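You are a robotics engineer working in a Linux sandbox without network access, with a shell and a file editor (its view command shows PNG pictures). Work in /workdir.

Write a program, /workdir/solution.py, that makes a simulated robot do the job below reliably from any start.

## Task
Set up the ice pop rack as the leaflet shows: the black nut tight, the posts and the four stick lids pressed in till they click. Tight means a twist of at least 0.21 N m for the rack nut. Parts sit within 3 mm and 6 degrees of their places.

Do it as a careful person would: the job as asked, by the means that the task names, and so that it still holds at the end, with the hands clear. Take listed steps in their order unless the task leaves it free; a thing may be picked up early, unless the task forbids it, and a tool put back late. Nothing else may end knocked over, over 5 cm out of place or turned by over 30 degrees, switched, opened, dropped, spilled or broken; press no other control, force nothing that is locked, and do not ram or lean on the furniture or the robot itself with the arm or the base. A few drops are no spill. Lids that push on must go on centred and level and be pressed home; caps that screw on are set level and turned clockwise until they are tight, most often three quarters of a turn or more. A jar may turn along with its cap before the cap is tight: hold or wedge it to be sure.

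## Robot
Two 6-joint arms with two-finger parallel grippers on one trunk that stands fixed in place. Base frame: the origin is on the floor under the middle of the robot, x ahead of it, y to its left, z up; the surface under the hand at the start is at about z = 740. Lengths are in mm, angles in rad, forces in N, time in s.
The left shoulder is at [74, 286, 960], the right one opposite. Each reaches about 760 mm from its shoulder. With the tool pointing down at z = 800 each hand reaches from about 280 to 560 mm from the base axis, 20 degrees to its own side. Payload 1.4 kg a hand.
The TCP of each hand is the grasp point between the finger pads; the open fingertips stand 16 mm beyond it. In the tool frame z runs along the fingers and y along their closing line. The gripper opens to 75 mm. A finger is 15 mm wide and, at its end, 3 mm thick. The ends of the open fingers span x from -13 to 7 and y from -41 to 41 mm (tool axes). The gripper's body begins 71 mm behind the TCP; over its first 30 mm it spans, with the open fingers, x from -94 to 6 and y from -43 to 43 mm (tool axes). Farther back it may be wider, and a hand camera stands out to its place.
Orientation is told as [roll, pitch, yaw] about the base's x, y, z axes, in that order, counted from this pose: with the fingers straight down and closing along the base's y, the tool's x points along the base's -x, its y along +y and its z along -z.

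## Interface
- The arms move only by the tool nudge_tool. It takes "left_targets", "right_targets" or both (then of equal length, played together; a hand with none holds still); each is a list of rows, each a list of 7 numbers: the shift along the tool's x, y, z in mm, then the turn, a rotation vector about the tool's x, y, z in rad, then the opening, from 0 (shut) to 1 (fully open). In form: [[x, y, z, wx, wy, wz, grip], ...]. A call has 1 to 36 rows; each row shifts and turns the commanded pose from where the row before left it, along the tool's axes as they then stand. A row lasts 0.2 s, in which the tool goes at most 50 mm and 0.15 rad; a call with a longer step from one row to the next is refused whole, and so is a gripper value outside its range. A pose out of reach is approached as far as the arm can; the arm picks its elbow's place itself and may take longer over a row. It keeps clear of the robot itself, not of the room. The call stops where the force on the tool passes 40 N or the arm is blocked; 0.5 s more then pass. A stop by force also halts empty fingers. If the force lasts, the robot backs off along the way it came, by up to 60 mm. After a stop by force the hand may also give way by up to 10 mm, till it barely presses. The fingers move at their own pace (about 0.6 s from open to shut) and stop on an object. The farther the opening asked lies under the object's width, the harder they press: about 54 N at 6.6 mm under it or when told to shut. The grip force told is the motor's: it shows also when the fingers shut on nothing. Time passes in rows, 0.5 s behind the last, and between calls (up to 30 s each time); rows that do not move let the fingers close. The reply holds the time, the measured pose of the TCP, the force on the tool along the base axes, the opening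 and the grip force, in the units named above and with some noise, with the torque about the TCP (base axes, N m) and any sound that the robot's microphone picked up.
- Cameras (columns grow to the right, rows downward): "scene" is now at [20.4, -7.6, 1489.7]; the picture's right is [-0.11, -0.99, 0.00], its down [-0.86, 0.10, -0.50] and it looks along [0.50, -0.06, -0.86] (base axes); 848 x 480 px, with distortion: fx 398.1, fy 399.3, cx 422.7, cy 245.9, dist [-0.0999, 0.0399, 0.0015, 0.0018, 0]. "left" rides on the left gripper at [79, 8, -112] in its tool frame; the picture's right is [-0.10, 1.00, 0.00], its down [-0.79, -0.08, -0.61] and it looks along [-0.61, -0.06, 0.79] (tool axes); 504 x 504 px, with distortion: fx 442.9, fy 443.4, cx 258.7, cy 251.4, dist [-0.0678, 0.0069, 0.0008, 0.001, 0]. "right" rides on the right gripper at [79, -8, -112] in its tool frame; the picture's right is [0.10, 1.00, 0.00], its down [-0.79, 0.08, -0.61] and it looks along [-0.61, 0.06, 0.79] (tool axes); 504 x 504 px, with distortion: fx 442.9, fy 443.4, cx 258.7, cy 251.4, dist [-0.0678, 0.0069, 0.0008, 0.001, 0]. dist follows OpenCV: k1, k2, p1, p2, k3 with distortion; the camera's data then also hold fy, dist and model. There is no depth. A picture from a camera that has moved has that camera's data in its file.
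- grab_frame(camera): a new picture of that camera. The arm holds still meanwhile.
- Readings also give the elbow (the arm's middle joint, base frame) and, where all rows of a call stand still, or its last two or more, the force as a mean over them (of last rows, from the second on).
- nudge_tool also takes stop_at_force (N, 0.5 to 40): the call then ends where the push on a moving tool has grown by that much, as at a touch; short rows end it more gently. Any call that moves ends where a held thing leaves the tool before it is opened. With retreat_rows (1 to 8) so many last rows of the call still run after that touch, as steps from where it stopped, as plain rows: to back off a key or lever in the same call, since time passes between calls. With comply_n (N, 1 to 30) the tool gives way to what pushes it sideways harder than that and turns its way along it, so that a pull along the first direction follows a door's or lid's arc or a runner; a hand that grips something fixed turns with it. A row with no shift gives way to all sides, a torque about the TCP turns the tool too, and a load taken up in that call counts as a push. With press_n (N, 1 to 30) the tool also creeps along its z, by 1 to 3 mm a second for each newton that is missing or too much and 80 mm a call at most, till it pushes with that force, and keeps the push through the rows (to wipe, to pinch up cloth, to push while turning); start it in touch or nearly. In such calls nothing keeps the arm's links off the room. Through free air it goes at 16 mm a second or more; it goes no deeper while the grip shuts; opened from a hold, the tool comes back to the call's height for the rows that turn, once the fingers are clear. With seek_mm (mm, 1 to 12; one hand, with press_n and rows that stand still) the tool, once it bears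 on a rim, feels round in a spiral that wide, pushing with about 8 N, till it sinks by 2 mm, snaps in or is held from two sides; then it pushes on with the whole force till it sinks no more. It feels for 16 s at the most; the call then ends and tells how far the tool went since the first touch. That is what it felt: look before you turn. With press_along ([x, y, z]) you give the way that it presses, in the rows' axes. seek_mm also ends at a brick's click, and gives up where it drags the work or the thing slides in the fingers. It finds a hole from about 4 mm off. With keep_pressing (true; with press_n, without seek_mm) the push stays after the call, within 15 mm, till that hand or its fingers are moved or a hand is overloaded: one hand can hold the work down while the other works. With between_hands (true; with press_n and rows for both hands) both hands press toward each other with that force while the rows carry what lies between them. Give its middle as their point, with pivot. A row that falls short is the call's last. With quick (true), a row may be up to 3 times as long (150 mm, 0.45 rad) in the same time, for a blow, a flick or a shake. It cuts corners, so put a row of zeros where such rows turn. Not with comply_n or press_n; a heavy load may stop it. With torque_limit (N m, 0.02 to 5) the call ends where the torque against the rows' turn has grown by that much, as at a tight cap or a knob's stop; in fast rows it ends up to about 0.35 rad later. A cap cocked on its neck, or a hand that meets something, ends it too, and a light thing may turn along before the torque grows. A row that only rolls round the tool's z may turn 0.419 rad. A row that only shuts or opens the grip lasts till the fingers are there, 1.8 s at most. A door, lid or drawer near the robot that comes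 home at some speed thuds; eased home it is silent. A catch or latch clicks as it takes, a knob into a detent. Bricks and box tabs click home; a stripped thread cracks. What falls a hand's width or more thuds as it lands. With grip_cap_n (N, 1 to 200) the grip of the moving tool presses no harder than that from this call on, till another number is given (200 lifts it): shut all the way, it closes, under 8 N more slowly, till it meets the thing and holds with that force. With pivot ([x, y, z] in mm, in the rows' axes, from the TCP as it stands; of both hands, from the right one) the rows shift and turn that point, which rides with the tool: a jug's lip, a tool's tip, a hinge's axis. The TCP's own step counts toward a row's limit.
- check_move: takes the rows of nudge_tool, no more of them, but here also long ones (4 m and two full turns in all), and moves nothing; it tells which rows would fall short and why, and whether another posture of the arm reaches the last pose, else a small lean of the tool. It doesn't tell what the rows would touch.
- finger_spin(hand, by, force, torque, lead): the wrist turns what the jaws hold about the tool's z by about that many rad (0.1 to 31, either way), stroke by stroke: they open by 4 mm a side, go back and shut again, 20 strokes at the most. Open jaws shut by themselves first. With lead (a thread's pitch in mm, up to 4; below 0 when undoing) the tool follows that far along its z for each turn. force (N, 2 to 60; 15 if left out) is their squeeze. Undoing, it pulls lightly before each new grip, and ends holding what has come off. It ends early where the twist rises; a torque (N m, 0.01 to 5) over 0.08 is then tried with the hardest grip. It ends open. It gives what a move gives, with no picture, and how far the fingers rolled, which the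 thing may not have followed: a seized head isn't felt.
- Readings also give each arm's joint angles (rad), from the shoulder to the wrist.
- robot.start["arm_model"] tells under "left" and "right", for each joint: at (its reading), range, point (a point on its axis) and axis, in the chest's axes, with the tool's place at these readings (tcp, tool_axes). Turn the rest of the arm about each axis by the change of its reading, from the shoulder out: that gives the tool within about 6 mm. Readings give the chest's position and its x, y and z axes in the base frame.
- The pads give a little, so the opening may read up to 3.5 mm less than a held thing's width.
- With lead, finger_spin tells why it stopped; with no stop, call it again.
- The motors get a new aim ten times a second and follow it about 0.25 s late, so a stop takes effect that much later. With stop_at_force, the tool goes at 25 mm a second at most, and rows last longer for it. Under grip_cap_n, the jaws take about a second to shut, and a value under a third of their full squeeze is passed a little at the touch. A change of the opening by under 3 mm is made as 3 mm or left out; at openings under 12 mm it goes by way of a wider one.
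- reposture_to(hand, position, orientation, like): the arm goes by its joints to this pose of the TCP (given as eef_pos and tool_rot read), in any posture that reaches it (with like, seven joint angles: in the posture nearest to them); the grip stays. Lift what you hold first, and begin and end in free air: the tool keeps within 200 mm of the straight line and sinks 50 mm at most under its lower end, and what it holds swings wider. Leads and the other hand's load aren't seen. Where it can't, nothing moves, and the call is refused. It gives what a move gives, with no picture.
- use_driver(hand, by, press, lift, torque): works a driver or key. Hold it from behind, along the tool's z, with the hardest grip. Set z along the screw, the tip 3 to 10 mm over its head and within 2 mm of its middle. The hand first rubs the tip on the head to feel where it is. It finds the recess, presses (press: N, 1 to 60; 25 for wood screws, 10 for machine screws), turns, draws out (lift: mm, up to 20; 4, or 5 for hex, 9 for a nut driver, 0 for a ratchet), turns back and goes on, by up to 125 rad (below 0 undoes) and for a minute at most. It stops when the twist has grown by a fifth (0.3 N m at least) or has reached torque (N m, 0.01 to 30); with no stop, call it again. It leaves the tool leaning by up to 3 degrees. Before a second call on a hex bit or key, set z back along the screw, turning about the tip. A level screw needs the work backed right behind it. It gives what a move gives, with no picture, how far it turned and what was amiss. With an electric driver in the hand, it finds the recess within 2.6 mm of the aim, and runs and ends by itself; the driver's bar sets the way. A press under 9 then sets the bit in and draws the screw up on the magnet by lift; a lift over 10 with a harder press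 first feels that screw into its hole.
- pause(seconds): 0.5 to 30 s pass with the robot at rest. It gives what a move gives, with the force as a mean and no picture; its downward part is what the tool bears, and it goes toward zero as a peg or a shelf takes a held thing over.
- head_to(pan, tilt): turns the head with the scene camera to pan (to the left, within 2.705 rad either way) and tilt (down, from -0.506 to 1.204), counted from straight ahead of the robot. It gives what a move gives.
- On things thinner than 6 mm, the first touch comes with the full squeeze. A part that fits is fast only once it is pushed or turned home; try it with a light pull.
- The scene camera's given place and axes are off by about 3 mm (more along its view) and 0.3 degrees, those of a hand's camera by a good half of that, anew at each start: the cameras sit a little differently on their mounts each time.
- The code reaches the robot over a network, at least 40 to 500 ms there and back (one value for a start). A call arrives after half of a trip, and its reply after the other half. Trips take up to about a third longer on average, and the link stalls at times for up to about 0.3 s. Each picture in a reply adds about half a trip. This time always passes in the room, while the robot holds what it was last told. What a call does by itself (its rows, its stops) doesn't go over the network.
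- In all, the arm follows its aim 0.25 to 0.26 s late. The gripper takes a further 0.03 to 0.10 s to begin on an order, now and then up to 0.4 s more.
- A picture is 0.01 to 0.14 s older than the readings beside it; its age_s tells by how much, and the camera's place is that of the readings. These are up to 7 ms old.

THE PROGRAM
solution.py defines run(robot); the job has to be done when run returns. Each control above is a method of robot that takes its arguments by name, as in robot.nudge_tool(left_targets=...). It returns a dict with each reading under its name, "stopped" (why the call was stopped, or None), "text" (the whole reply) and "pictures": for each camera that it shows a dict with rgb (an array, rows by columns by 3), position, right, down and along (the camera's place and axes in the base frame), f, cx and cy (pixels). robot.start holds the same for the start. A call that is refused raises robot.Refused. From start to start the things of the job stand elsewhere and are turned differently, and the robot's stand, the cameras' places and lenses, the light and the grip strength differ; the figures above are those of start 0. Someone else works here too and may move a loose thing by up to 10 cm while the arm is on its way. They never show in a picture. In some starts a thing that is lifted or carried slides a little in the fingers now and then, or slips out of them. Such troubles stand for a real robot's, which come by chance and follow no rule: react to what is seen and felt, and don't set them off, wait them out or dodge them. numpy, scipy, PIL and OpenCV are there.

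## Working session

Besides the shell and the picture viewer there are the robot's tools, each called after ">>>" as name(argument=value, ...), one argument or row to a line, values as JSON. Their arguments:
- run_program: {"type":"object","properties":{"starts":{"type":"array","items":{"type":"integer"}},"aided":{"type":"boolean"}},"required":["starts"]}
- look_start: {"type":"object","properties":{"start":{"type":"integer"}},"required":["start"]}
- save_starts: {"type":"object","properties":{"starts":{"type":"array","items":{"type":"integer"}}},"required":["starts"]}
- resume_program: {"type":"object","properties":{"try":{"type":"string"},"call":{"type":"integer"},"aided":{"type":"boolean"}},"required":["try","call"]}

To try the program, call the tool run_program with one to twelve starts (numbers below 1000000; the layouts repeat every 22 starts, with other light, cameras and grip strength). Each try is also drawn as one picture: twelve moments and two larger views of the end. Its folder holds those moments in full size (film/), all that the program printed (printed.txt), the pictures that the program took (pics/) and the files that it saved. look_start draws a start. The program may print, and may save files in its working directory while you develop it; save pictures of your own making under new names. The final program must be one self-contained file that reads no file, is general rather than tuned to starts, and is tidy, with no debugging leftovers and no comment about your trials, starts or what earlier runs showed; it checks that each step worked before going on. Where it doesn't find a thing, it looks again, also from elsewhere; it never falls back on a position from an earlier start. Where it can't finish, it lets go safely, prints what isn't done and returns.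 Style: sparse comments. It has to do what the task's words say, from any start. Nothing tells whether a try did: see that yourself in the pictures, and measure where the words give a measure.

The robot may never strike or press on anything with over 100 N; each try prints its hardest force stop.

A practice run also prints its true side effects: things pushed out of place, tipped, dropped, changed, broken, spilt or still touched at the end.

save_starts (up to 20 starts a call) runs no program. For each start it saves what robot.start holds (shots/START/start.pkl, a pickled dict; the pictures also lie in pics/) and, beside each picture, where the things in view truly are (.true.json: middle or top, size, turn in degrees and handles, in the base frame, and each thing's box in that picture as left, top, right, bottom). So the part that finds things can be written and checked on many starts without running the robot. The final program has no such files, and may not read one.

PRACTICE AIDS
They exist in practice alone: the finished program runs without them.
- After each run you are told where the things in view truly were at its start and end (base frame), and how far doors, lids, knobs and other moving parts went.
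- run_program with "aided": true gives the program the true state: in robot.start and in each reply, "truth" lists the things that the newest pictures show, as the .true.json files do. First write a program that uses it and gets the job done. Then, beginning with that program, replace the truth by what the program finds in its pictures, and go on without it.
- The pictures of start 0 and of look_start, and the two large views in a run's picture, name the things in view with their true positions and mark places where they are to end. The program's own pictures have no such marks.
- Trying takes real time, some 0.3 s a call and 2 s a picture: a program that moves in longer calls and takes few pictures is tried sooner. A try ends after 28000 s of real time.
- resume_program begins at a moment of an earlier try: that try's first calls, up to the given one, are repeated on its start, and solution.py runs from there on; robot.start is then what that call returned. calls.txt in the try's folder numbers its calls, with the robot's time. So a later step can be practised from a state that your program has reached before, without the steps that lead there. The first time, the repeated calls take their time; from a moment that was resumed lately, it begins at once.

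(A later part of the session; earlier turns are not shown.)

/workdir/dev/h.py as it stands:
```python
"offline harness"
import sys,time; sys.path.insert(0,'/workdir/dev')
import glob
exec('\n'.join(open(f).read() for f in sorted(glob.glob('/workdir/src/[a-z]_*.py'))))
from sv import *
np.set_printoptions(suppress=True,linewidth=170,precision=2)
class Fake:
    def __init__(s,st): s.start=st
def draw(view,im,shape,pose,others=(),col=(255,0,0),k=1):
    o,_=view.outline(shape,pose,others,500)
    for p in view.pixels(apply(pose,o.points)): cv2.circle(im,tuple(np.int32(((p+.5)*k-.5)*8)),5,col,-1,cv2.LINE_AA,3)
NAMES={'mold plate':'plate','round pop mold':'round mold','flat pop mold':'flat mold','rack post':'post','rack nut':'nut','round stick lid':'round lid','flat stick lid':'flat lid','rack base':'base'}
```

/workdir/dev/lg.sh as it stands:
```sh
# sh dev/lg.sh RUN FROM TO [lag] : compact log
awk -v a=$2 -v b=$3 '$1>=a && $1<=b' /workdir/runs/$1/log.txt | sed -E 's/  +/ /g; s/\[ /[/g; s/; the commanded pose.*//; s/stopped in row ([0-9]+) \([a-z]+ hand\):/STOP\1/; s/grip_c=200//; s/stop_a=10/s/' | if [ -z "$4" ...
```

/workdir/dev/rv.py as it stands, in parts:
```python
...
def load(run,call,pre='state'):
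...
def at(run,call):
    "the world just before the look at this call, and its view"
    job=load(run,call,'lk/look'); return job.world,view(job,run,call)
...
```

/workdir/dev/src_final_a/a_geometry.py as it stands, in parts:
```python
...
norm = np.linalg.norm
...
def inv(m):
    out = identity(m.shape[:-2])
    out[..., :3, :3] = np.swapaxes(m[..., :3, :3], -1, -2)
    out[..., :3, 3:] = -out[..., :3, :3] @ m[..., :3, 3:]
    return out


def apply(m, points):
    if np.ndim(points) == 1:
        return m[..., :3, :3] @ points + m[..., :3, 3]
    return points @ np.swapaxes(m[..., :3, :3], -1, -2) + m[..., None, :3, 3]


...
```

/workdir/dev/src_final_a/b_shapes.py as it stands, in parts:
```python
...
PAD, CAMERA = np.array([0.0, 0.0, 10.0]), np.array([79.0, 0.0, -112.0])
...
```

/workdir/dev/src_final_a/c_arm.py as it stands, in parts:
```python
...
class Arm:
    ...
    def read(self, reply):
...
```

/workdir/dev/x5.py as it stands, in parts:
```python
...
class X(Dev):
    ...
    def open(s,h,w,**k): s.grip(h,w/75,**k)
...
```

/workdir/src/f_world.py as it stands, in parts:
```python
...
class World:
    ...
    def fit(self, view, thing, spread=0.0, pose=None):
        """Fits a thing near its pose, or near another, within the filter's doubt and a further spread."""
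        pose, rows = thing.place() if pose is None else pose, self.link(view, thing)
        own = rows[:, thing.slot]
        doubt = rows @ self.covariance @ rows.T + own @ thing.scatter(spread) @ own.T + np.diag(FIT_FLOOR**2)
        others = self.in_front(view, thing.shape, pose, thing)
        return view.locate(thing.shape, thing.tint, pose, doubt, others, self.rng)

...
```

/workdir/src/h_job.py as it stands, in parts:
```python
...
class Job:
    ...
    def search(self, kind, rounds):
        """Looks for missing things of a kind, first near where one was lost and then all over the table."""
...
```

```bash
cd /workdir/dev; python - <<'EOF'
import cv2,numpy as np
ims=[cv2.imread(f'/workdir/runs/027_start103/ov/{c:04d}.jpg') for c in (563,571,598,632)]
import glob
fs=sorted(glob.glob('/workdir/runs/027_start103/ov/*.jpg')); cs=[int(f[-8:-4]) for f in fs]; print([c for c in cs if 655<c<720 or 915<c<932])
ims+=[cv2.imread(f) for f,c in zip(fs,cs) if 659<c<716][:3]+[cv2.imread(f) for f,c in zip(fs,cs) if 920<c<930][:1]
while len(ims)%4: ims.append(ims[0]*0)
cv2.imwrite('/tmp/m.png',np.vstack([np.hstack([i[::-1,::-1] for i in ims[k:k+4]]) for k in range(0,len(ims),4)]))
EOF
cd ..; W=165 sh dev/lg.sh 027_start103 658 680; W=165 sh dev/lg.sh 027_start103 919 930
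```

```text
[658, 661, 669, 691, 717, 919, 922]
658 1415.1 look 0.5s flat lid 0.91 d1.0;
658 1415.1 J.put flat lid[432.1 480.5 783.5] l107 left w18 pitch80 skew0 cost6.3 lid board[389.2 -353.1 804.9] l0 False
660 1426.0 - l 39 at [383. -342.1 897.8] F [0.1 -0.8 0.2] Tz -0.01 w 15.4 held [384.8 -352.7 872.8] 
660 1426.0 J.lower left lid board[389.2 -353.1 804.9] l0
661 1426.0 look 0.5s flat lid 0.92 d0.1;
662 1428.7 - l 4 at [386.7 -343.1 884.1] F [0.9 -0.1 -0.6] Tz 0.01 w 15.4 held [388.5 -353.7 859.1] 
663 1429.8 - l 1 at [386.4 -342.9 882.9] F [1.5 -2.4 -1.4] Tz -0.02 w 15.4 held [388.3 -353.6 858. ] 
664 1431.0 - l 1 at [387.7 -342. 882.7] F [-1. 0.4 -0.6] Tz 0.03 w 15.4 held [389.7 -352.7 857.7] 
665 1432.2 - l 1 at [388. -342.4 884.3] F [1.4 -1.4 0.1] Tz -0.01 w 15.4 held [390. -353.2 859.4] 
666 1434.2 - l 5 at [387. -342.4 877.2] F [-1.2 0.7 1.6] Tz 0.01 w 15.4 held [388.9 -353.2 852.2] s 
667 1437.3 - l 11 at [387.8 -352.3 870.4] F [0.3 2.6 8.1] Tz -0.01 w 15.4 held [390.8 -366. 847.1] s 
668 1439.8 - l 8 at [387.5 -350.6 866. ] F [0.3 -1.5 -0.5] Tz -0.01 w 15.4 held [390.5 -364. 842.5] 
669 1439.8 tracked [-0.3 0. -1.4] [-0.5 17.3 0.1]
669 1439.8 look 0.7s flat lid 0.82 d8.3;
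670 1444.0 - l 10 at [388.5 -343.9 885.3] F [-0.2 -1.4 0.4] Tz -0.01 w 15.4 held [389.9 -353.3 863.5] 
671 1445.5 - l 3 at [388.1 -342.8 880.3] F [1.3 -1.4 -0.2] Tz -0.03 w 15.4 held [389.5 -352.3 858.5] 
672 1447.2 - l 4 at [388.4 -342.3 873.9] F [-0.2 0.2 0.4] Tz 0.03 w 15.4 held [389.8 -351.9 852.2] s 
673 1450.0 - l 11 at [386.8 -343.4 874.3] F [1.3 -1.1 1.8] Tz -0.06 w 15.4 held [388.9 -355.1 853.7] s STOP9 the force on the tool changed by as much as was asked
674 1451.5 - l 3 at [391. -343.3 873.3] F [-0.7 1.2 1.7] Tz 0.01 w 15.4 held [393.1 -355.1 852.7] 
675 1453.8 - l 7 at [385.7 -343.7 874.5] F [0.6 -1.3 -1.1] Tz -0.02 w 15.4 held [387.4 -353. 852.6] 
676 1455.5 - l 3 at [389.5 -343.8 869.4] F [-0.4 0.2 -0.6] Tz 0.01 w 15.4 held [391.2 -352.8 847.4] 
677 1457.2 - l 3 at [388.6 -344.5 866.2] F [-1.4 3.3 1.1] Tz 0.00 w 15.4 held [390.4 -353.5 844.2] s 
678 1459.4 - l 11 at [387.2 -346.8 864.4] F [-2.2 5.9 8.9] Tz 0.13 w 15.4 held [389.2 -357.1 842.9] s STOP7 the force on the tool changed by as much as was asked
679 1461.0 - l 3 at [390. -346.2 863.2] F [-2.6 5.1 2.3] Tz 0.01 w 15.4 held [391.9 -356.3 841.7] 
680 1462.8 - l 5 at [390.9 -345.1 875.9] F [0.7 -0.4 -0.7] Tz 0.01 w 15.4 held [392.3 -354.5 854. ] 
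919 1963.8 look 0.5s flat lid 0.94 d1.6;
919 1963.8 J.put flat lid[476.9 482.7 782.6] l107 left w18 pitch80 skew0 cost6.5 lid board[375.6 -270.3 804.8] l0 False
921 1974.6 - l 37 at [365.4 -265.4 893.9] F [-0.9 0.5 1.3] Tz 0.01 w 15.4 held [376. -270.3 869.4] 
921 1974.6 J.lower left lid board[375.6 -270.3 804.8] l0
922 1974.6 look 0.6s flat lid 0.89 d0.2;
923 1977.7 - l 4 at [364.2 -265.7 883.3] F [-0.8 -0.4 0.1] Tz -0.01 w 15.4 held [374.7 -270.9 858.8] 
924 1978.8 - l 1 at [364.7 -264.6 881.8] F [-0.2 2.8 0.9] Tz 0.04 w 15.4 held [375.2 -269.7 857.3] 
925 1980.0 - l 1 at [365.2 -264.9 883.7] F [-0.9 -0.2 -0.9] Tz -0.02 w 15.4 held [375.7 -270.3 859.3] 
926 1982.0 - l 5 at [365.5 -265.4 875.8] F [-1.5 2.1 2.3] Tz 0.00 w 15.4 held [376. -270.6 851.4] s 
927 1985.1 - l 11 at [365.9 -265. 828.1] F [-0.1 2.4 0.5] Tz 0.00 w 15.4 held [376.3 -270.1 803.6] s 
928 1986.3 - l 1 at [366.3 -265.2 828.4] F [-0.2 2. 1.1] Tz -0.03 w 15.4 held [376.7 -270.2 803.9] 
929 1987.6 - l 1 at [366.2 -265.3 828.6] F [-0.2 -0.6 -0.1] Tz -0.01 w 25.4 held [376.7 -270.3 804.1]  
930 1989.8 - l 6 at [314.6 -239. 838. ] F [-0.3 -1.3 -1.1] Tz -0.03 w 25.4 
930 1989.8 J.pick flat lid[375.6 -270.3 804.9] l0 right w8 pitch20 skew0 cost0.5
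```

View /tmp/m.png

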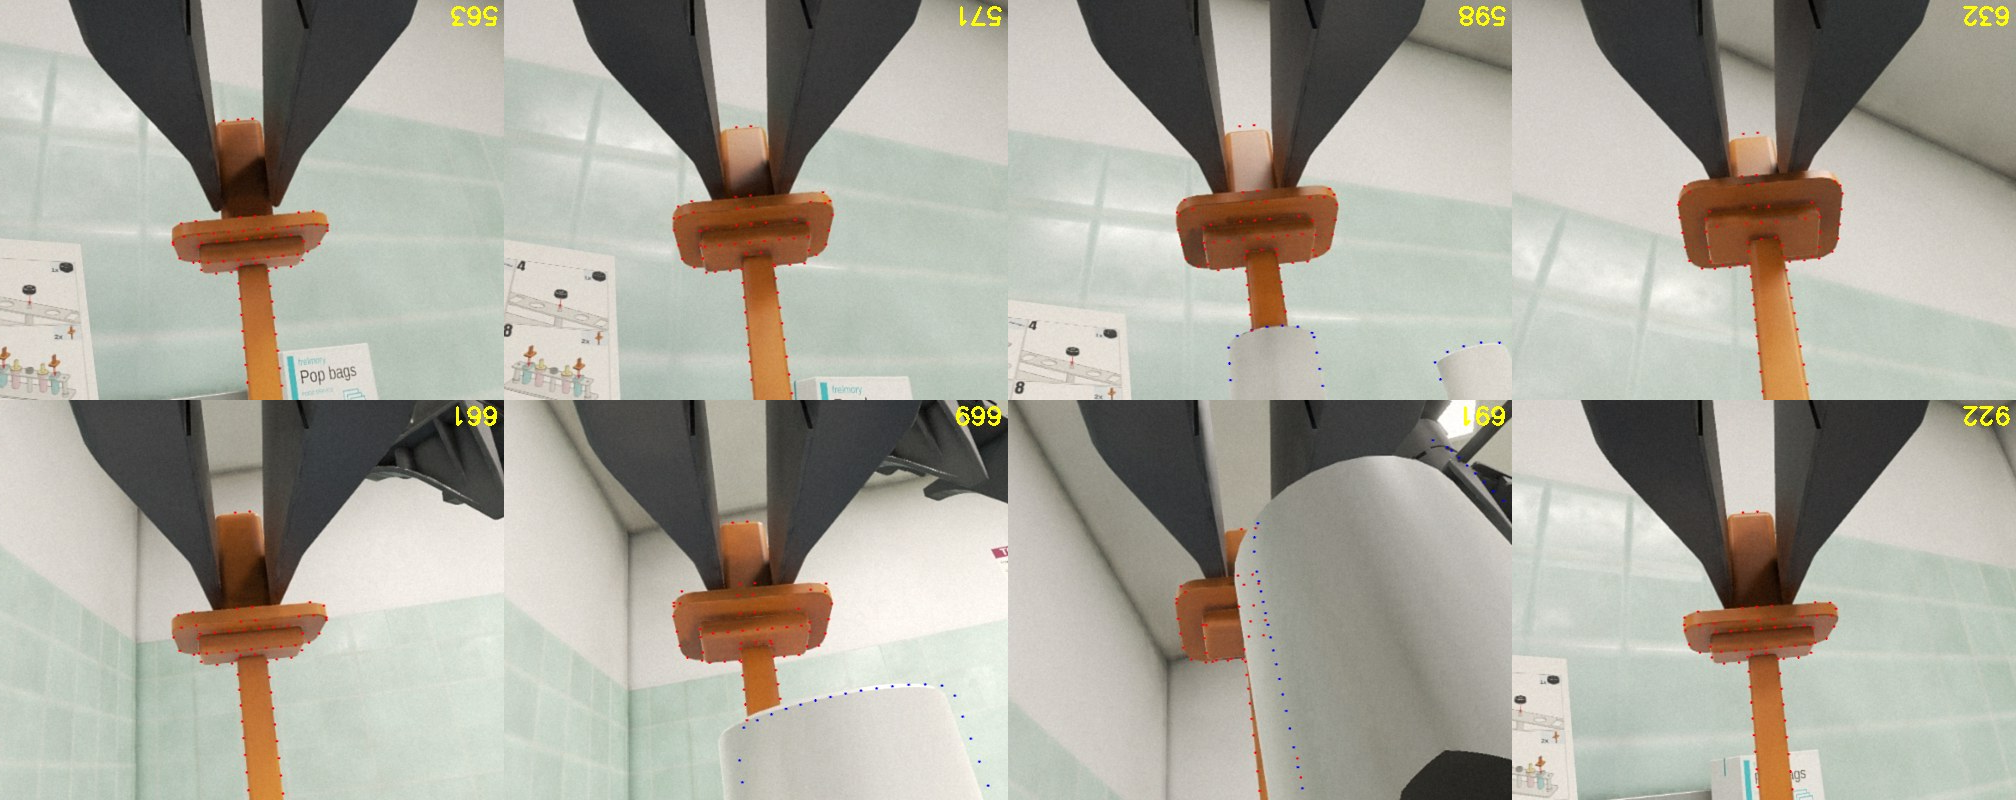

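```bash
cd /workdir/dev; cat > /tmp/blind.py <<'EOF'
import sys; sys.path.insert(0,'/workdir/dev')
from rv import *
import collections
rows=[]
for r in sorted(glob.glob('/workdir/runs/02[0137]_*')):
    run=os.path.basename(r)
    if not os.path.exists(r+'/log.txt') or not os.path.isdir(r+'/lk'): continue
    L=open(r+'/log.txt').read().split('\n'); looks=sorted(int(f[5:9]) for f in os.listdir(r+'/lk'))
    for i,l in enumerate(L):
        m=re.match(r'\s*(\d+) +\S+( +)J.lower (\w+) (lid board|base|mold board)',l)
        if not m: continue
        c=int(m[1]); j=i+1
        while j<len(L) and not re.search(r'J\.|SETBACK|STATE|END',L[j]): j+=1
        fail='SETBACK' in L[j]; n=int(L[j].split()[0])-c
        lk=[k for k in looks if k>c][0]
        if lk>c+3: continue
        st=pickle.load(open(f'{r}/lk/look_{lk:04d}.pkl','rb'))
        h=[t for t in st['things'] if t[3]]
        if not h: continue
        cam=apply(inv(h[0][1]),CAMERA)
        rows.append((run,c,lk,h[0][0],m[4],cam[2],n,L[j].split('SETBACK')[-1] if fail else ''))
pickle.dump(rows,open('/tmp/blind.pkl','wb'))
g=collections.defaultdict(list)
for r in rows: g[r[3],r[4],'below' if r[5]<0 else 'side' if r[5]<70 else 'above'].append(r)
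for k,v in sorted(g.items()): print(k,len(v),'calls',np.percentile([r[6] for r in v],[50,90]).round(),'fails',[(r[0][9:],r[1],r[7][-14:]) for r in v if r[7]])
EOF
python /tmp/blind.py
```

```text
('flat lid', 'base', 'above') 47 calls [11. 13.] fails []
('flat lid', 'base', 'below') 7 calls [13. 24.] fails []
('flat lid', 'base', 'side') 12 calls [14. 16.] fails []
('flat lid', 'lid board', 'above') 10 calls [ 8. 10.] fails []
('flat lid', 'lid board', 'below') 45 calls [ 9. 43.] fails [('29', 555, 'does not go in'), ('103', 562, 'does not go in'), ('103', 660, 'does not go in'), ('103', 744, 'does not go in'), ('103', 832, 'does not go in'), ('113', 720, 't to its place')]
('flat mold', 'base', 'above') 59 calls [ 9. 10.] fails []
('flat mold', 'base', 'side') 4 calls [ 9. 56.] fails [('30', 552, 'does not go in')]
('nut', 'base', 'above') 28 calls [13. 19.] fails []
('nut', 'base', 'side') 5 calls [14. 21.] fails []
('plate', 'base', 'above') 32 calls [12. 19.] fails []
('plate', 'base', 'side') 6 calls [18. 66.] fails [('49', 169, 'does not go in'), ('49', 241, 'ed in the hand'), ('49', 246, 'does not go in')]
('post', 'base', 'above') 71 calls [ 7. 14.] fails []
('post', 'base', 'side') 10 calls [24. 55.] fails [('37', 317, 'does not go in'), ('37', 376, 'does not go in'), ('113', 312, 'does not go in')]
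('post', 'mold board', 'side') 1 calls [8. 8.] fails []
('round lid', 'base', 'above') 48 calls [12. 15.] fails []
('round lid', 'base', 'below') 21 calls [13. 15.] fails []
('round lid', 'base', 'side') 1 calls [17. 17.] fails []
('round lid', 'lid board', 'above') 5 calls [ 8. 10.] fails []
('round mold', 'base', 'above') 62 calls [ 9. 10.] fails []
('round mold', 'base', 'side') 1 calls [10. 10.] fails []
```

```bash
cd /workdir; sed -n 150,256p src/b_shapes.py; for r in 021_start29:555:600 027_start113:720:730; do IFS=: read a b c <<< "$r"; W=175 sh dev/lg.sh $a $b $c lag | grep " s \|SETB\|track" | head -14; done;  W=175 sh dev/lg.sh 027_start103 562 900 lag | grep " s \|SETB\|track" | cut -c1-150 | head -60
```

```text
    "flat lid": [Block(-49.6, 1.2, (1.5, 5, 0.6)), Block(1.2, 7.1, (7.7, 16.9, 0.6)),
                 Block(7.1, 11, (15.9, 24.8, 6.9)), Block(11, 49.8, (3.9, 8.9, 2.5))],
}.items()}
SHAPES["nut"].roughness = 0.6  # its lobes are left out

TINTS = {"nut": "black", "round mold": "pink", "flat mold": "teal", "round lid": "yellow", "flat lid": "orange",
         "post": "grey"}

# Places on the base, in the leaflet's order: x and z when seated, how far above that the part is let go, the
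# heights above that at which it has to find an opening, and the height under which it counts as in.
Seat = namedtuple("Seat", "xs z drop gates stall")
SEATS = {
    "post": Seat((-POST_X, POST_X), 10, 2.5, (8.5,), 4),
    "plate": Seat((0.0,), 88, 0, (18, 9.5), 3.5),
    "nut": Seat((0.0,), 93, 7, (6,), 4.5),
    "round mold": Seat((-ROUND_X, ROUND_X), 17, 8, (68,), 20),
    "flat mold": Seat((-FLAT_X, FLAT_X), 17, 8, (68,), 20),
    "round lid": Seat((-ROUND_X, ROUND_X), 97.9, 2, (55, 4), 1.5),
    "flat lid": Seat((-FLAT_X, FLAT_X), 97.9, 2, (55, 4), 1.5),
}
CLICKING = ("post", "round lid", "flat lid")


def rack_shape(seated):
    parts = [b for kind, x in seated for b in moved(SHAPES[kind].blocks, x, SEATS[kind].z)]
    return Shape(SHAPES["base"].blocks + parts)


@cache
def held_shape(kind, width):
    """A flat lid gives while it is held by the edges of its handle."""
    if kind == "flat lid" and 12 < width < 17:
        return Shape(SHAPES[kind].blocks, np.diag([1, width / 17, 1]))
    return SHAPES[kind]


def is_round(kind):
    return np.isscalar(SHAPES[kind].blocks[0].section)


def on_plane(kind, pose):
    return shift(z=-apply(pose, SHAPES[kind].corners)[:, Z].min()) @ pose


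@cache
def rests(kind):
    """The poses in which a part can rest on the plane z = 0."""
    poses = []
    for face in spin(Z, np.array([0.0] if is_round(kind) else [0, np.pi / 2])):
        corners = apply(face, SHAPES[kind].corners)
        profile = cv2.convexHull(np.float32(corners[:, [X, Z]]))[:, 0]
        for a, b in zip(profile, np.roll(profile, -1, 0)):
            if norm(b - a) > 15 and a[0] + b[0] > -0.1:
                poses.append(on_plane(kind, spin(Y, np.arctan2(*(b - a)[::-1])) @ face))
    return poses


def headings(kind, rest, count):
    """The turns about the vertical that make a resting part look different."""
    turns = np.arange(count) * 2 * np.pi / count
    return turns if abs(rest[Z, Z]) < 0.99 else turns[:1 if is_round(kind) else count // 2]


@cache
def attitudes(kind, tumbled):
    """Poses of a part on the plane z = 0 in all headings: at rest, or also tumbled against something."""
    poses = list(rests(kind))
    if tumbled:
        leans, rolls = lattice(rad(np.arange(20, 170, 20)), np.arange(1 if is_round(kind) else 4) * np.pi / 4)
        poses += [on_plane(kind, pose) for pose in spin(Y, leans) @ spin(Z, rolls)]
    return np.array([spin(Z, turn) @ pose for pose in poses for turn in headings(kind, pose, 24)])


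# A finger from its tip back: z, x of its back edge, thickness. Its front edge is at x = 8.
FINGER = np.array([(16, -7, 3), (10, -13, 4.5), (0, -22, 7), (-20, -40, 12.5), (-38, -65, 18), (-50, -100, 22),
                   (-62, -100, 26)], float)
PAD, CAMERA = np.array([0.0, 0.0, 10.0]), np.array([79.0, 0.0, -112.0])


def finger_balls():
    balls = []
    for z in (14.5, 10, 4, -3, -12, -23, -36, -51):
        back, thickness = (np.interp(-z, -FINGER[:, 0], FINGER[:, k]) for k in (1, 2))
        r = thickness / 2
        count = int((8 - back) / max(7, 2 * r)) + 2
        balls += [(x, r, z, r) for x in np.linspace(back + r, 8 - r, count)]
    return np.array(balls)


FINGER_BALLS = finger_balls()
HAND_BALLS = np.array(
    [(x, y, -74, 12) for x in (-84, -63, -42, -21, -1) for y in (-35, -12, 12, 35)]
    + [(-44, 0, z, 31) for z in (-112, -140, -170)] + [(-80, y, -98, 15) for y in (-18, 18)]
    + [(x, 0, -122, 9) for x in (0, 20, 40, 60)] + [(88, 0, -122, 9)], float)
ARM_BALLS = ((2, (150, 0, 55), 34), (2, (200, 0, 60), 34), (3, (0, 0, 0), 42), (3, (66, 0, -WRIST_DROP), 36))


def hand_balls(width):
    finger = FINGER_BALLS + [0, width / 2, 0, 0]
    return np.vstack([finger, finger * [1, -1, 1, 1], HAND_BALLS])


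def carry(pose, balls):
    points = apply(pose, balls[:, :3])
    return np.concatenate([points, np.broadcast_to(balls[:, 3:], points.shape[:-1] + (1,))], -1)


561 1054.2 - r 5 at [517.4 -412.2 881.2] lag [-3.8 -4.7 -1.6] [-0.1 0.3 -1.1] F [-3. -0.5 3.3] Tz 0.02 w 15.7 held [528.5 -407. 852.8] s 
562 1056.1 - r 11 at [520.4 -408.1 880.6] lag [0. 0. 0.] [0. 0. 0.] F [-0.3 0. 0.2] Tz 0.00 w 15.7 held [533.1 -402.6 852.9] s STOP6 the force on the tool changed by as much a
564 1057.4 tracked [-0.2 0.1 -0.9] [0.3 7.1 0.8]
568 1063.6 - r 5 at [511.7 -416.4 879.7] lag [0.7 0.6 -2. ] [0.2 0.1 0.5] F [-3.2 -1.1 3.8] Tz -0.02 w 15.7 held [522.3 -412.3 852.7] s 
569 1065.4 - r 11 at [511.2 -412.4 878.9] lag [0. 0. 0.] [0. 0. 0.] F [0.9 0.1 1. ] Tz -0.01 w 15.7 held [523.4 -408.3 852.6] s STOP6 the force on the tool changed by as much 
574 1072.7 - r 4 at [515.3 -419. 879.7] lag [-0.6 0.8 -2.1] [0.3 0.4 0.5] F [-1.9 1.2 4.3] Tz -0.03 w 15.7 held [525.8 -414.4 852.7] s 
575 1074.4 - r 11 at [514.7 -416.1 879.7] lag [0. 0. 0.] [0. 0. 0.] F [0.6 -1. 0.4] Tz 0.03 w 15.7 held [526.4 -411.4 853.3] s STOP5 the force on the tool changed by as much a
579 1080.5 - r 4 at [514.1 -415.3 879.8] lag [-0.2 1.3 -2.1] [0.2 0.3 0.4] F [-1.6 -0.1 1.4] Tz -0.03 w 15.7 held [524.9 -411.4 852.9] s 
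580 1082.2 - r 11 at [515.7 -411.8 879.5] lag [0. 0. 0.] [0. 0. 0.] F [0.2 -0.1 -0.3] Tz 0.01 w 15.7 held [528.2 -408.1 853.3] s STOP6 the force on the tool changed by as much
584 1088.3 - r 5 at [513.1 -413.9 876.1] lag [0.6 0.9 2.7] [-0.4 -1.2 0.4] F [0.5 -0.7 -0.3] Tz -0.01 w 15.7 held [522.8 -408.4 849.1] s 
585 1090.5 - r 11 at [512.9 -413.3 859.5] lag [0. 0. 0.] [0. 0. 0.] F [1.2 -1. -2.1] Tz 0.00 w 15.7 held [523. -407.8 832.6] s STOP7 the force on the tool changed by as much a
587 1091.7 tracked [0.2 -0.1 -1.5] [-0.2 11.8 -0.2]
590 1101.9 - r 16 at [520. -418.2 874. ] lag [-5.4 4.6 1.9] [4.1 -8.1 -3. ] F [-0.3 0.3 -0.7] Tz -0.05 w 15.7 held [525.4 -416.5 847.5] s 
591 1103.5 - r 11 at [518.4 -420. 858.4] lag [-3.9 6.2 -27.4] [4.3 -8.9 -2.9] F [-0.7 -0.3 0.6] Tz -0.02 w 15.7 held [523.4 -418.3 831.8] s 
726 1766.6 - l 5 at [409.1 -319.2 878.1] lag [3.3 -0. -2.5] [-0.2 -0.5 0.5] F [-0.8 1. 0.2] Tz 0.02 w 15.5 held [414.4 -327.8 852. ] s 
727 1769.5 - l 11 at [408.6 -319.8 831.2] lag [3.9 0.7 -0.7] [-0.2 -0.6 0.7] F [-0.5 1.6 0.3] Tz 0.00 w 15.5 held [413.8 -328.4 805.1] s 
730 1773.6 !! SETBACK the nut cannot be brought to its place
568 1237.3 - l 4 at [468.6 -268.8 879.7] lag [0.1 -1.3 -0.1] [-0.4 -0.1 0. ] F [-0.8 2.4 0.9] Tz 0.00 w 15.4 held [479. -273.2 852.1] s 
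569 1240.6 - l 11 at [478.1 -270.4 874.6] lag [0. 0. 0.] [0. 0. 0.] F [0.5 -0.7 0.6] Tz -0.01 w 15.4 held [490.9 -277. 848.5] s STOP11 the force on th
571 1241.7 tracked [-0.6 -0. -0.5] [1. 14.7 0.3]
576 1251.0 - l 4 at [468.7 -267.8 875.8] lag [1.8 0.5 1.7] [-0.9 -0.5 0.7] F [-1.2 0.4 0.8] Tz 0.02 w 15.4 held [478.5 -272.1 851.4] s 
577 1253.9 - l 11 at [469.9 -267.8 855.2] lag [0. 0. 0.] [0. 0. 0.] F [-0.8 -1.2 1.5] Tz -0.02 w 15.4 held [480.5 -272.9 831.3] s STOP10 the force on 
583 1263.0 - l 5 at [468. -270.8 875.9] lag [-0.5 0.3 -0.7] [-0.1 -0.4 0. ] F [-0.8 2.1 1.1] Tz 0.00 w 15.4 held [478.1 -274.8 851.5] s 
584 1265.7 - l 11 at [468.2 -269.9 853.4] lag [0. 0. 0.] [0. 0. 0.] F [1. -2.2 0. ] Tz 0.04 w 15.4 held [478.8 -273.8 829.2] s STOP9 the force on the 
590 1274.8 - l 4 at [470.8 -267.8 875.7] lag [0.6 0.5 2.5] [-0.3 -1.1 0.4] F [-0.5 1. 0.6] Tz -0.02 w 15.4 held [480.6 -272.4 851.4] s 
591 1277.4 - l 11 at [471.5 -267.2 852.2] lag [0. 0. 0.] [0. 0. 0.] F [0.8 1.3 1.2] Tz -0.05 w 15.4 held [481.6 -271.9 827.9] s STOP8 the force on the
595 1283.9 - l 4 at [465.9 -269.1 876. ] lag [0.2 0.1 0.7] [-0.2 -0.6 0.3] F [-0.6 1.2 0.7] Tz -0.02 w 15.4 held [476.1 -272.7 851.6] s 
596 1286.6 - l 11 at [466.3 -268.1 853.3] lag [0. 0. 0.] [0. 0. 0.] F [1.9 -2.7 -0.8] Tz 0.00 w 15.4 held [477. -271.7 829.1] s STOP9 the force on the
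601 1295.4 - l 4 at [471.6 -272.3 876.5] lag [0.3 0.3 -2. ] [-0.2 -0.3 0.1] F [0.3 0.5 1.9] Tz 0.02 w 15.4 held [480. -276.6 852.1] s 
602 1298.5 - l 11 at [473.5 -271.2 875.9] lag [0. 0. 0.] [0. 0. 0.] F [0.4 -0.1 -0.1] Tz 0.01 w 15.4 held [483.7 -278.2 852.8] s STOP10 the force on t
608 1308.5 - l 5 at [469.7 -267.4 875.9] lag [0.1 1. 1.5] [-0.8 -0.7 0.2] F [0.8 -0.7 0.8] Tz 0.03 w 15.4 held [478.8 -270.4 851.5] s 
609 1311.1 - l 11 at [469.5 -267.9 856.3] lag [0. 0. 0.] [0. 0. 0.] F [0.9 -0.5 -0.3] Tz -0.01 w 15.4 held [478.9 -271. 832.1] s STOP8 the force on th
615 1321.2 - l 5 at [468. -270.8 876.6] lag [-0.3 -0.4 0.2] [-0.4 -0.5 -0.3] F [-0.7 0.5 1.2] Tz 0.00 w 15.4 held [476.3 -275.4 852.3] s 
616 1323.9 - l 11 at [469.8 -270.3 875.9] lag [0. 0. 0.] [0. 0. 0.] F [0.3 -0.2 0.5] Tz 0.01 w 15.4 held [479.6 -277. 852.6] s STOP9 the force on the 
622 1333.9 - l 4 at [473. -270.1 875.9] lag [-0.6 0.2 4.1] [-1.3 -1. 0.3] F [0.2 2.2 1. ] Tz 0.03 w 15.4 held [482. -272.7 851.5] s 
623 1336.7 - l 11 at [473.2 -269.1 855.2] lag [0. 0. 0.] [0. 0. 0.] F [-0.4 -2. 0.5] Tz 0.00 w 15.4 held [482.5 -271.9 830.9] s STOP9 the force on the
628 1345.7 - l 5 at [467.5 -265.9 876.2] lag [0.8 2.1 1.4] [-0.6 -0.4 0.5] F [-0.4 2.2 0.4] Tz 0.00 w 15.4 held [475.7 -270.7 851.8] s 
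629 1348.5 - l 11 at [471.3 -264.3 874.3] lag [0. 0. 0.] [0. 0. 0.] F [-0.8 -0.2 -0.1] Tz 0.01 w 15.4 held [481.3 -271.2 851.1] s STOP9 the force on t
630 1350.1 !! SETBACK the flat lid does not go in
632 1352.6 tracked [0.9 0.1 -1.7] [-0.5 11. 0. ]
634 1365.5 - l 5 at [417.4 502.3 773.9] lag [-2.7 -0.9 -10.6] [-1.1 -0.7 0.4] F [0.2 0.4 0.8] Tz -0.01 w 15.4 held [429.7 480.5 773.7] s 
640 1373.8 - l 5 at [418.3 503.9 760.9] lag [-3. -1.8 -13.6] [-1.2 -0.5 0.2] F [-0.7 0.1 7.6] Tz 0.03 w 15.4 held [430.7 481.9 760.7] s 
655 1411.9 - l 6 at [417.2 504.3 762.5] lag [2. 0.5 -1.1] [-0.3 -0.1 0.2] F [-0.5 0.1 1.1] Tz -0.01 w 31.4 s 
666 1434.2 - l 5 at [387. -342.4 877.2] lag [4.5 0.7 -3. ] [0.1 0. 0.3] F [-1.2 0.7 1.6] Tz 0.01 w 15.4 held [388.9 -353.2 852.2] s 
667 1437.3 - l 11 at [387.8 -352.3 870.4] lag [3.8 9. -41.7] [7. 3.5 1.6] F [0.3 2.6 8.1] Tz -0.01 w 15.4 held [390.8 -366. 847.1] s 
669 1439.8 tracked [-0.3 0. -1.4] [-0.5 17.3 0.1]
672 1447.2 - l 4 at [388.4 -342.3 873.9] lag [4.4 0.3 -3.5] [0.1 0.2 0.1] F [-0.2 0.2 0.4] Tz 0.03 w 15.4 held [389.8 -351.9 852.2] s 
673 1450.0 - l 11 at [386.8 -343.4 874.3] lag [0. 0. 0.] [0. 0. 0.] F [1.3 -1.1 1.8] Tz -0.06 w 15.4 held [388.9 -355.1 853.7] s STOP9 the force on th
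677 1457.2 - l 3 at [388.6 -344.5 866.2] lag [1.1 0.5 3.3] [-1. -0.4 0. ] F [-1.4 3.3 1.1] Tz 0.00 w 15.4 held [390.4 -353.5 844.2] s 
678 1459.4 - l 11 at [387.2 -346.8 864.4] lag [0. 0. 0.] [0. 0. 0.] F [-2.2 5.9 8.9] Tz 0.13 w 15.4 held [389.2 -357.1 842.9] s STOP7 the force on the
683 1468.0 - l 5 at [393.5 -344.2 873.2] lag [0.4 -0.3 -3.7] [0.2 0.7 -0.1] F [-1.1 1.2 2.9] Tz 0.00 w 15.4 held [395. -353.8 851.5] s 
684 1470.6 - l 11 at [389.7 -345.1 873.2] lag [0. 0. 0.] [0. 0. 0.] F [0.4 -1.1 0.3] Tz -0.03 w 15.4 held [391.8 -356.7 852.5] s STOP9 the force on th
688 1478.7 - l 4 at [391.6 -342.1 873.3] lag [-1.3 0.4 -3.7] [0.1 0.5 -0.1] F [-2.9 3.6 2.8] Tz 0.01 w 15.4 held [394. -351.5 851.5] s 
689 1481.4 - l 11 at [390.1 -343. 874.1] lag [0. 0. 0.] [0. 0. 0.] F [-0.3 -0.1 0.5] Tz 0.01 w 15.4 held [393.4 -354.5 853.5] s STOP9 the force on the
691 1483.0 tracked [-0.1 0.3 0.3] [-0.2 7.3 -0.5]
695 1491.5 - l 4 at [390.7 -346.4 875.8] lag [0. 0. 0.] [0. 0. 0.] F [1.3 -1.9 0.5] Tz 0.05 w 15.4 held [391.9 -355.6 855.3] s STOP2 the force on the 
700 1500.0 - l 4 at [393.5 -342.4 877.5] lag [0. 0. 0.] [0. 0. 0.] F [1.8 -2.1 -0.8] Tz 0.01 w 15.4 held [396.4 -351.7 857.2] s STOP4 the force on the
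705 1509.0 - l 4 at [389.2 -342.2 876.9] lag [0. 0. 0.] [0. 0. 0.] F [2.7 -2.6 -0.4] Tz 0.04 w 15.4 held [390.1 -351.7 856.5] s STOP4 the force on the
709 1516.8 - l 4 at [392.7 -345.9 876.9] lag [0. 0. 0.] [0. 0. 0.] F [0.2 3.7 5.5] Tz 0.10 w 15.4 held [395.7 -355.1 856.6] s STOP4 the force on the t
714 1526.3 - l 4 at [394.1 -339.4 876.7] lag [0. 0. 0.] [0. 0. 0.] F [0.3 -1.6 -1.3] Tz 0.00 w 15.4 held [394.8 -349. 856.3] s STOP4 the force on the 
715 1527.5 !! SETBACK the flat lid does not go in
719 1542.9 - l 6 at [417.9 501.8 777. ] lag [4.8 -1.6 -12.3] [-1.2 -0.3 -0.4] F [-0.4 -0.2 0.5] Tz -0.04 w 15.4 held [429.2 482. 774.8] s 
723 1548.7 - l 5 at [417.9 500.8 761.1] lag [5. -1.9 -14.8] [-1.3 -0.2 -0.2] F [-0.4 0.3 7.8] Tz 0.00 w 15.4 held [429.2 480.6 759.4] s 
739 1589.6 - l 6 at [415.5 504.3 763.8] lag [2.7 0.6 0.1] [-0.1 -0.4 0.8] F [0.1 -0.5 0. ] Tz -0.02 w 31.4 s 
750 1612.7 - l 5 at [383.2 -345.5 876.9] lag [6.9 1.4 -0.8] [0.1 -0.1 0.4] F [-2.1 2.5 3.3] Tz 0.00 w 15.4 held [390.5 -354.1 851.9] s 
751 1615.9 - l 11 at [386.4 -349.8 850.8] lag [3.7 4.9 -20.1] [4. 1.8 0. ] F [1.2 -2.6 2.2] Tz 0.02 w 15.4 held [394.5 -360. 826.7] s 
753 1617.9 tracked [0.3 0.1 -2.6] [0.9 10.3 0.1]
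758 1627.3 - l 5 at [384. -345.7 871.8] lag [7.4 0.5 1.9] [-0.4 -0.4 0.5] F [-0.7 -0.1 0.5] Tz 0.03 w 15.4 held [389.5 -352.2 848.2] s 
759 1630.1 - l 11 at [384.1 -345.7 841.4] lag [0. 0. 0.] [0. 0. 0.] F [0.2 -1.2 2.9] Tz 0.00 w 15.4 held [389.7 -352.2 817.8] s STOP9 the force on the
763 1637.4 - l 4 at [389.5 -347.9 875.6] lag [-0.3 0.9 -3.2] [0.7 -0.2 0. ] F [-0.2 2.2 1. ] Tz -0.04 w 15.4 held [395.6 -354.5 852.2] s 
764 1640.8 - l 11 at [393. -351.3 875.3] lag [0. 0. 0.] [0. 0. 0.] F [-0.1 1.3 0.5] Tz 0.04 w 15.4 held [400.7 -360.8 853.4] s STOP11 the force on the
768 1648.8 - l 4 at [392. -345.7 866.8] lag [1.1 0.7 5.7] [-1.2 -0.5 0.2] F [0. -1.6 0.8] Tz 0.02 w 15.4 held [397.4 -352. 843.1] s 
769 1651.3 - l 11 at [392.6 -346. 845.5] lag [0. 0. 0.] [0. 0. 0.] F [-0.2 -0.2 0.5] Tz 0.04 w 15.4 held [398.2 -352.4 821.9] s STOP8 the force on the
773 1658.5 - l 4 at [388.7 -342.9 869.9] lag [-0.3 -1.3 2.5] [-0.7 -0.3 0.3] F [1.4 -0.5 -0.6] Tz 0.03 w 15.4 held [394.9 -348.9 846.4] s 
774 1661.3 - l 11 at [389.4 -343.6 842.9] lag [0. 0. 0.] [0. 0. 0.] F [-0.6 1.2 0.7] Tz -0.02 w 15.4 held [395.8 -349.7 819.4] s STOP9 the force on th
776 1662.9 tracked [0.3 -0. 0.3] [-0.2 7.1 0.2]
779 1670.3 - l 4 at [390.1 -346.8 868.5] lag [1.1 -0.4 3. ] [-0.5 -0.6 0.2] F [0.1 -0.1 0.2] Tz 0.01 w 15.4 held [395.5 -353.7 845.9] s 
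```

```bash
cd /workdir/dev; cat > /tmp/hov.py <<'EOF'
import sys; sys.path.insert(0,'/workdir/dev')
from rv import *
import functools, rv
rv.picmap=functools.cache(rv.picmap)
rows=pickle.load(open('/tmp/blind.pkl','rb')); out=[]
part=int(sys.argv[1])
for run,c,lk,kind,host,cz,n,fail in rows[part::2]:
    if host!='base' or run<'021': continue
    w,v=at(run,lk); f=w.fit(v,w.rack); out.append((run,lk,kind,f.share,f.score))
pickle.dump(out,open(f'/tmp/hov{part}.pkl','wb'))
EOF
export OMP_NUM_THREADS=1 OPENBLAS_NUM_THREADS=1; time (python /tmp/hov.py 0 & python /tmp/hov.py 1; wait); python - <<'EOF'
import pickle,numpy as np
o=pickle.load(open('/tmp/hov0.pkl','rb'))+pickle.load(open('/tmp/hov1.pkl','rb'))
for k in sorted({r[2] for r in o}):
    a=np.array([r[3:] for r in o if r[2]==k]); print(k,len(a),'share',np.percentile(a[:,0],[0,10,50,90]).round(2),'score',np.percentile(a[a[:,0]>.05,1],[0,10,50,90]).round(2))
for r in sorted(o,key=lambda r:r[4]):
    if r[3]>0.03 and r[4]<.42: print(r[:3],np.round(r[3:],2))
print([ (r[1],np.round(r[3:],2)) for r in o if '113' in r[0]])
EOF
```

```text
flat lid 60 share [0.   0.   0.31 0.45] score [0.61 0.65 0.71 0.75]
flat mold 56 share [0.   0.   0.1  0.42] score [0.57 0.66 0.76 0.89]
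nut 29 share [0.24 0.31 0.42 0.49] score [0.08 0.66 0.75 0.82]
plate 33 share [0.14 0.27 0.35 0.37] score [0.58 0.64 0.71 0.78]
post 66 share [0.   0.   0.24 0.46] score [0.01 0.59 0.82 0.89]
round lid 63 share [0.   0.   0.23 0.51] score [0.66 0.7  0.78 0.82]
round mold 57 share [0.   0.08 0.29 0.48] score [0.52 0.63 0.7  0.8 ]
('027_start113', 69, 'post') [0.19 0.01]
('027_start113', 88, 'post') [0.22 0.01]
('027_start113', 78, 'post') [0.21 0.02]
('027_start113', 132, 'post') [0.06 0.04]
('027_start115', 138, 'nut') [0.43 0.08]
[(78, array([0.21, 0.02])), (132, array([0.06, 0.04])), (371, array([0., 0.])), (560, array([0.37, 0.75])), (69, array([0.19, 0.01])), (88, array([0.22, 0.01])), (313, array([0., 0.])), (492, array([0.14, 0.82]))]
real	0m43.358s
user	1m18.411s
sys	0m1.420s
```

```bash
cd /workdir; grep -h -A1 "J.lower" runs/02[137]_*/log.txt | grep tracked | sed -E 's/  +/ /g' | awk '{print}' | python -c "
import sys,re,numpy as np
v=np.array([[float(x) for x in re.findall(r'-?\d+\.?\d*',l.split('tracked')[1])] for l in sys.stdin])
print(len(v)); print('turn',np.sort(np.abs(v[:,4])).round().tolist()); print('shift',np.sort(np.linalg.norm(v[:,:3],axis=1)).round().tolist())"; grep -c J.lower runs/02[137]_*/log.txt | awk -F: '{s+=$2} END {print s}'; grep -H "BAD.*base\|regained base" runs/02[137]_*/log.txt | grep -v start113 | sed -E 's/  +/ /g; s/look.*BAD/BAD/' | cut -c1-140; W=200 sh dev/lg.sh 027_start115 134 142
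```

```text
9
turn [0.0, 2.0, 3.0, 3.0, 3.0, 4.0, 17.0, 23.0, 24.0]
shift [1.0, 1.0, 1.0, 2.0, 3.0, 3.0, 3.0, 5.0, 6.0]
585
runs/021_start29/log.txt:307 647.0 BAD base 0.50/0.37
runs/021_start29/log.txt:661 1295.7 BAD base 0.06/0.92
runs/021_start49/log.txt:108 230.9 BAD base 0.40/0.38
runs/023_start70/log.txt: 73 165.8 BAD base 0.44/0.31
runs/023_start74/log.txt: 71 170.9 BAD base 0.44/0.30
runs/023_start81/log.txt:611 1031.6 BAD base 0.49/0.30
runs/027_start103/log.txt: 29 95.4 BAD base 0.47/0.31
runs/027_start110/log.txt:208 436.7 BAD base 0.47/0.30
runs/027_start110/log.txt:328 655.1 BAD base 0.47/0.35
runs/027_start114/log.txt:549 1252.6 BAD base 0.46/0.32
runs/027_start114/log.txt:574 1314.5 BAD base 0.46/0.31
runs/027_start115/log.txt:138 252.6 BAD base 0.09/0.43 lid board 0.09/0.44
134 246.9 - l 1 at [418.9 166.2 760.8] F [0.2 0.1 0.1] Tz -0.01 w 28.6  
135 248.3 - l 4 at [418.6 165.7 784.2] F [-0.3 0.4 -1. ] Tz -0.01 w 28.6 held [421.4 162.9 763.5] 
136 248.3 look 0.6s flat mold 0.77 d0.8; round lid 0.84 d0.9; round lid 0.66 d1.7; nut 0.89 d0.6;
136 248.3 J.put nut[422.5 163. 774. ] l0 left w29 pitch30 skew0 cost0.6 base[520.7 -51.8 840.1] l0 True
137 252.6 - l 14 at [516. -50.6 883.6] F [-0.7 0.5 0.2] Tz 0.01 w 28.6 held [519.3 -53.5 862.7] 
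137 252.6 J.lower left base[520.7 -51.8 840.1] l0
138 252.6 look 1.3s nut 0.92 d0.1; BAD base 0.09/0.43 lid board 0.09/0.44
139 255.5 - l 4 at [517. -46.9 868.4] F [0. -0.3 0.9] Tz 0.00 w 28.6 held [520.2 -49.9 847.4] 
140 256.3 - l 1 at [518. -50.2 870.2] F [0.4 -0.1 0.5] Tz 0.02 w 28.6 held [521.4 -53.3 849.3] 
141 257.2 - l 1 at [516.6 -48.4 867.6] F [1. -0.2 -0.6] Tz 0.00 w 28.6 held [520. -51.3 846.6] 
142 258.0 - l 1 at [516.8 -49.2 870.4] F [-0.6 0.5 -0.4] Tz 0.01 w 28.6 held [520.2 -52.1 849.4] 
```

```bash
cd /workdir; grep -H -B3 -A1 "tracked" runs/02[137]_*/log.txt | grep -B3 -A1 -E "tracked.*\[ *-?[0-9.]+ +-?(1[7-9]|2[0-9])\.[0-9]* " | grep -B2 -A2 "J.lower" | sed -E 's/  +/ /g' | cut -c1-220; W=200 sh dev/lg.sh 027_start115 143 160; python - <<'EOF'
import cv2,numpy as np
ims=[cv2.imread(f'/workdir/runs/{r}/ov/{c:04d}.jpg') for r,c in (('027_start115',138),('021_start29',661))]
cv2.imwrite('/tmp/m.png',cv2.resize(np.hstack(ims),None,fx=1.5,fy=1.5))
EOF
```

```text
--
runs/021_start49/log.txt-241 469.1 - r 5 at [ 508.7 -136.1 910. ] lag [2.2 3.2 7.9] [ 1.1 -1.7 -0.3] F [ 1.4 0.9 -2.4] Tz -0.04 w 19.9 held [517.7 -56.2 892.8] 
runs/021_start49/log.txt-241 469.1 J.lower right base[521.1 -52.6 828.1] l0
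runs/021_start49/log.txt-242 471.9 - r 10 at [ 510.4 -132.3 874.5] lag [3. 2.8 5.3] [ 1.6 -1.7 -0.5] F [ 0.1 0.1 -1.8] Tz -0.01 w 19.9 held [520.1 -52.2 858.3] stop_a=10 
runs/021_start49/log.txt:243 471.9 tracked [-2.8 1.4 -2.6] [ -0.7 -18.1 -0.4]
--
runs/023_start83/log.txt-391 730.6 J.put flat lid[ 210.1 -266.7 783.8] l106 right w10 pitch110 skew0 cost15.3 table[ 430. -461.1 758.4] l107 False
runs/023_start83/log.txt-392 736.1 - r 20 at [ 416.2 -470.9 801.8] lag [ 3.5 -7.7 -8.1] [-2. -0.4 -1.2] F [-3.9 -1.7 10.4] Tz 0.09 w 9.0 held [ 426.1 -452.9 788.3] 
runs/023_start83/log.txt-392 736.1 J.lower right table[ 430. -461.1 758.4] l107
runs/023_start83/log.txt:393 736.1 tracked [ 0.8 -0.1 6.1] [ -1.4 -23.8 -1.5]
runs/023_start83/log.txt-393 736.1 look 0.7s flat lid 0.91 d14.0;
--
runs/027_start111/log.txt-372 730.6 J.put round lid[ 266. -245.2 787.3] l110 right w6 pitch100 skew0 cost12.0 table[ 385.2 -512.3 763.3] l110 False
runs/027_start111/log.txt-373 735.6 - r 16 at [ 406.3 -507.8 800.3] lag [-1.1 -2.5 -0.4] [ 0. -0.3 -0.1] F [-0.7 0.4 1.4] Tz 0.01 w 5.1 held [ 386.2 -509.8 784.8] 
runs/027_start111/log.txt-373 735.6 J.lower right table[ 385.2 -512.3 763.3] l110
runs/027_start111/log.txt:374 735.6 tracked [0.3 0.1 4.8] [ 0.3 -17.4 0. ]
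runs/027_start111/log.txt-374 735.6 look 0.8s lid board 0.91 d1.3; round lid 0.87 d11.5;
--
runs/027_start113/log.txt- 39 98.9 J.put flat lid[ 261.2 -169.9 780.9] l105 left w10 pitch100 skew0 cost9.1 table[430.1 475.1 758.4] l107 False
runs/027_start113/log.txt- 40 107.2 - l 31 at [447. 467.6 799.5] lag [-0.8 -1.9 -5.4] [-0.5 0.4 -0.1] F [-0.6 -1.1 9.6] Tz 0.01 w 9.1 held [430.9 477.2 784.5] 
runs/027_start113/log.txt- 40 107.2 J.lower left table[430.1 475.1 758.4] l107
runs/027_start113/log.txt: 41 107.2 tracked [0.7 0.2 3.2] [ -1.1 -23.1 -0.3]
runs/027_start113/log.txt- 41 107.2 look 1.0s flat lid 0.91 d11.5;
143 259.6 - l 5 at [518.3 -48.7 861. ] F [-2. 1.9 0.6] Tz -0.01 w 28.6 held [521.8 -51.9 840.1] s 
144 260.5 - l 1 at [518.8 -49. 861.2] F [-2.6 1.1 -3.7] Tz 0.07 w 28.6 held [522.3 -52.3 840.3] 
145 261.9 - l 4 at [520.8 -47.4 863.6] F [-2.7 0.2 -0.6] Tz 0.02 w 28.6 held [524.1 -50.9 842.7] 
146 263.6 - l 5 at [516.3 -51.8 862.6] F [3.1 -1.7 -0.1] Tz 0.01 w 28.6 held [519.9 -55.1 841.7] 
147 265.0 - l 4 at [519.2 -48.4 863.6] F [-1.2 0.4 -0.4] Tz 0.01 w 28.6 held [522.8 -51.7 842.7] 
148 265.8 - l 1 at [519.4 -48.5 863.9] F [1.6 -3.4 0. ] Tz 0.05 w 28.6 held [523. -52.1 843.1] 
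149 266.8 - l 1 at [519.3 -47.7 863. ] F [0.9 -1.4 0.7] Tz -0.03 w 36.7 held [522.9 -51.2 842.2]  
150 268.7 - l 6 at [498.3 -24.3 914.9] F [1.1 -1.6 1.4] Tz 0.02 w 36.7 
150 268.7 J.screw nut[520.7 -51.8 851.1] l0
151 273.4 - l 19 at [209.2 498. 981.3] F [0.5 0.4 1.1] Tz -0.02 w 74.8 
152 278.6 - r 23 at [525.7 -81.9 918.4] F [2.3 0.5 0.2] Tz 0.01 w 75.1 
153 278.6 look 0.4s base 0.75 d2.4; mold board 0.61 d2.9; flat mold 0.76 d3.3; flat mold 0.80 d2.0; round lid 0.97 d1.4; round mold 0.80 d3.0; nut 0.91 d2.3;
154 280.3 - r 1 at [524. -81.7 916.2] F [-1.5 -0.9 0.9] Tz 0.01 w 45.9  
155 282.3 - r 7 at [523.2 -53.8 865.1] F [-3.2 -1.1 -0.3] Tz 0.02 w 45.9 
156 283.2 - r 1 at [521.5 -55.8 861.6] F [2.5 1. 0.6] Tz -0.02 w 45.9 
157 284.0 - r 1 at [522.5 -55. 864.2] F [-1.8 -0.1 0.1] Tz 0.00 w 45.9 
158 286.0 - r 1 at [521.3 -54.8 864.6] F [-2.3 0.3 0.7] Tz 0.00 w 29.4 grip_c=8 
159 290.1 - r 17 at [517.7 -50.7 862.4] F [-2.5 -2.2 0.2] Tz 0.04 w 29.4 torque=0.15 
160 291.1 - r 1 at [517.6 -50.8 862.2] F [0.8 1. -0.3] Tz -0.03 w 45.6  
```

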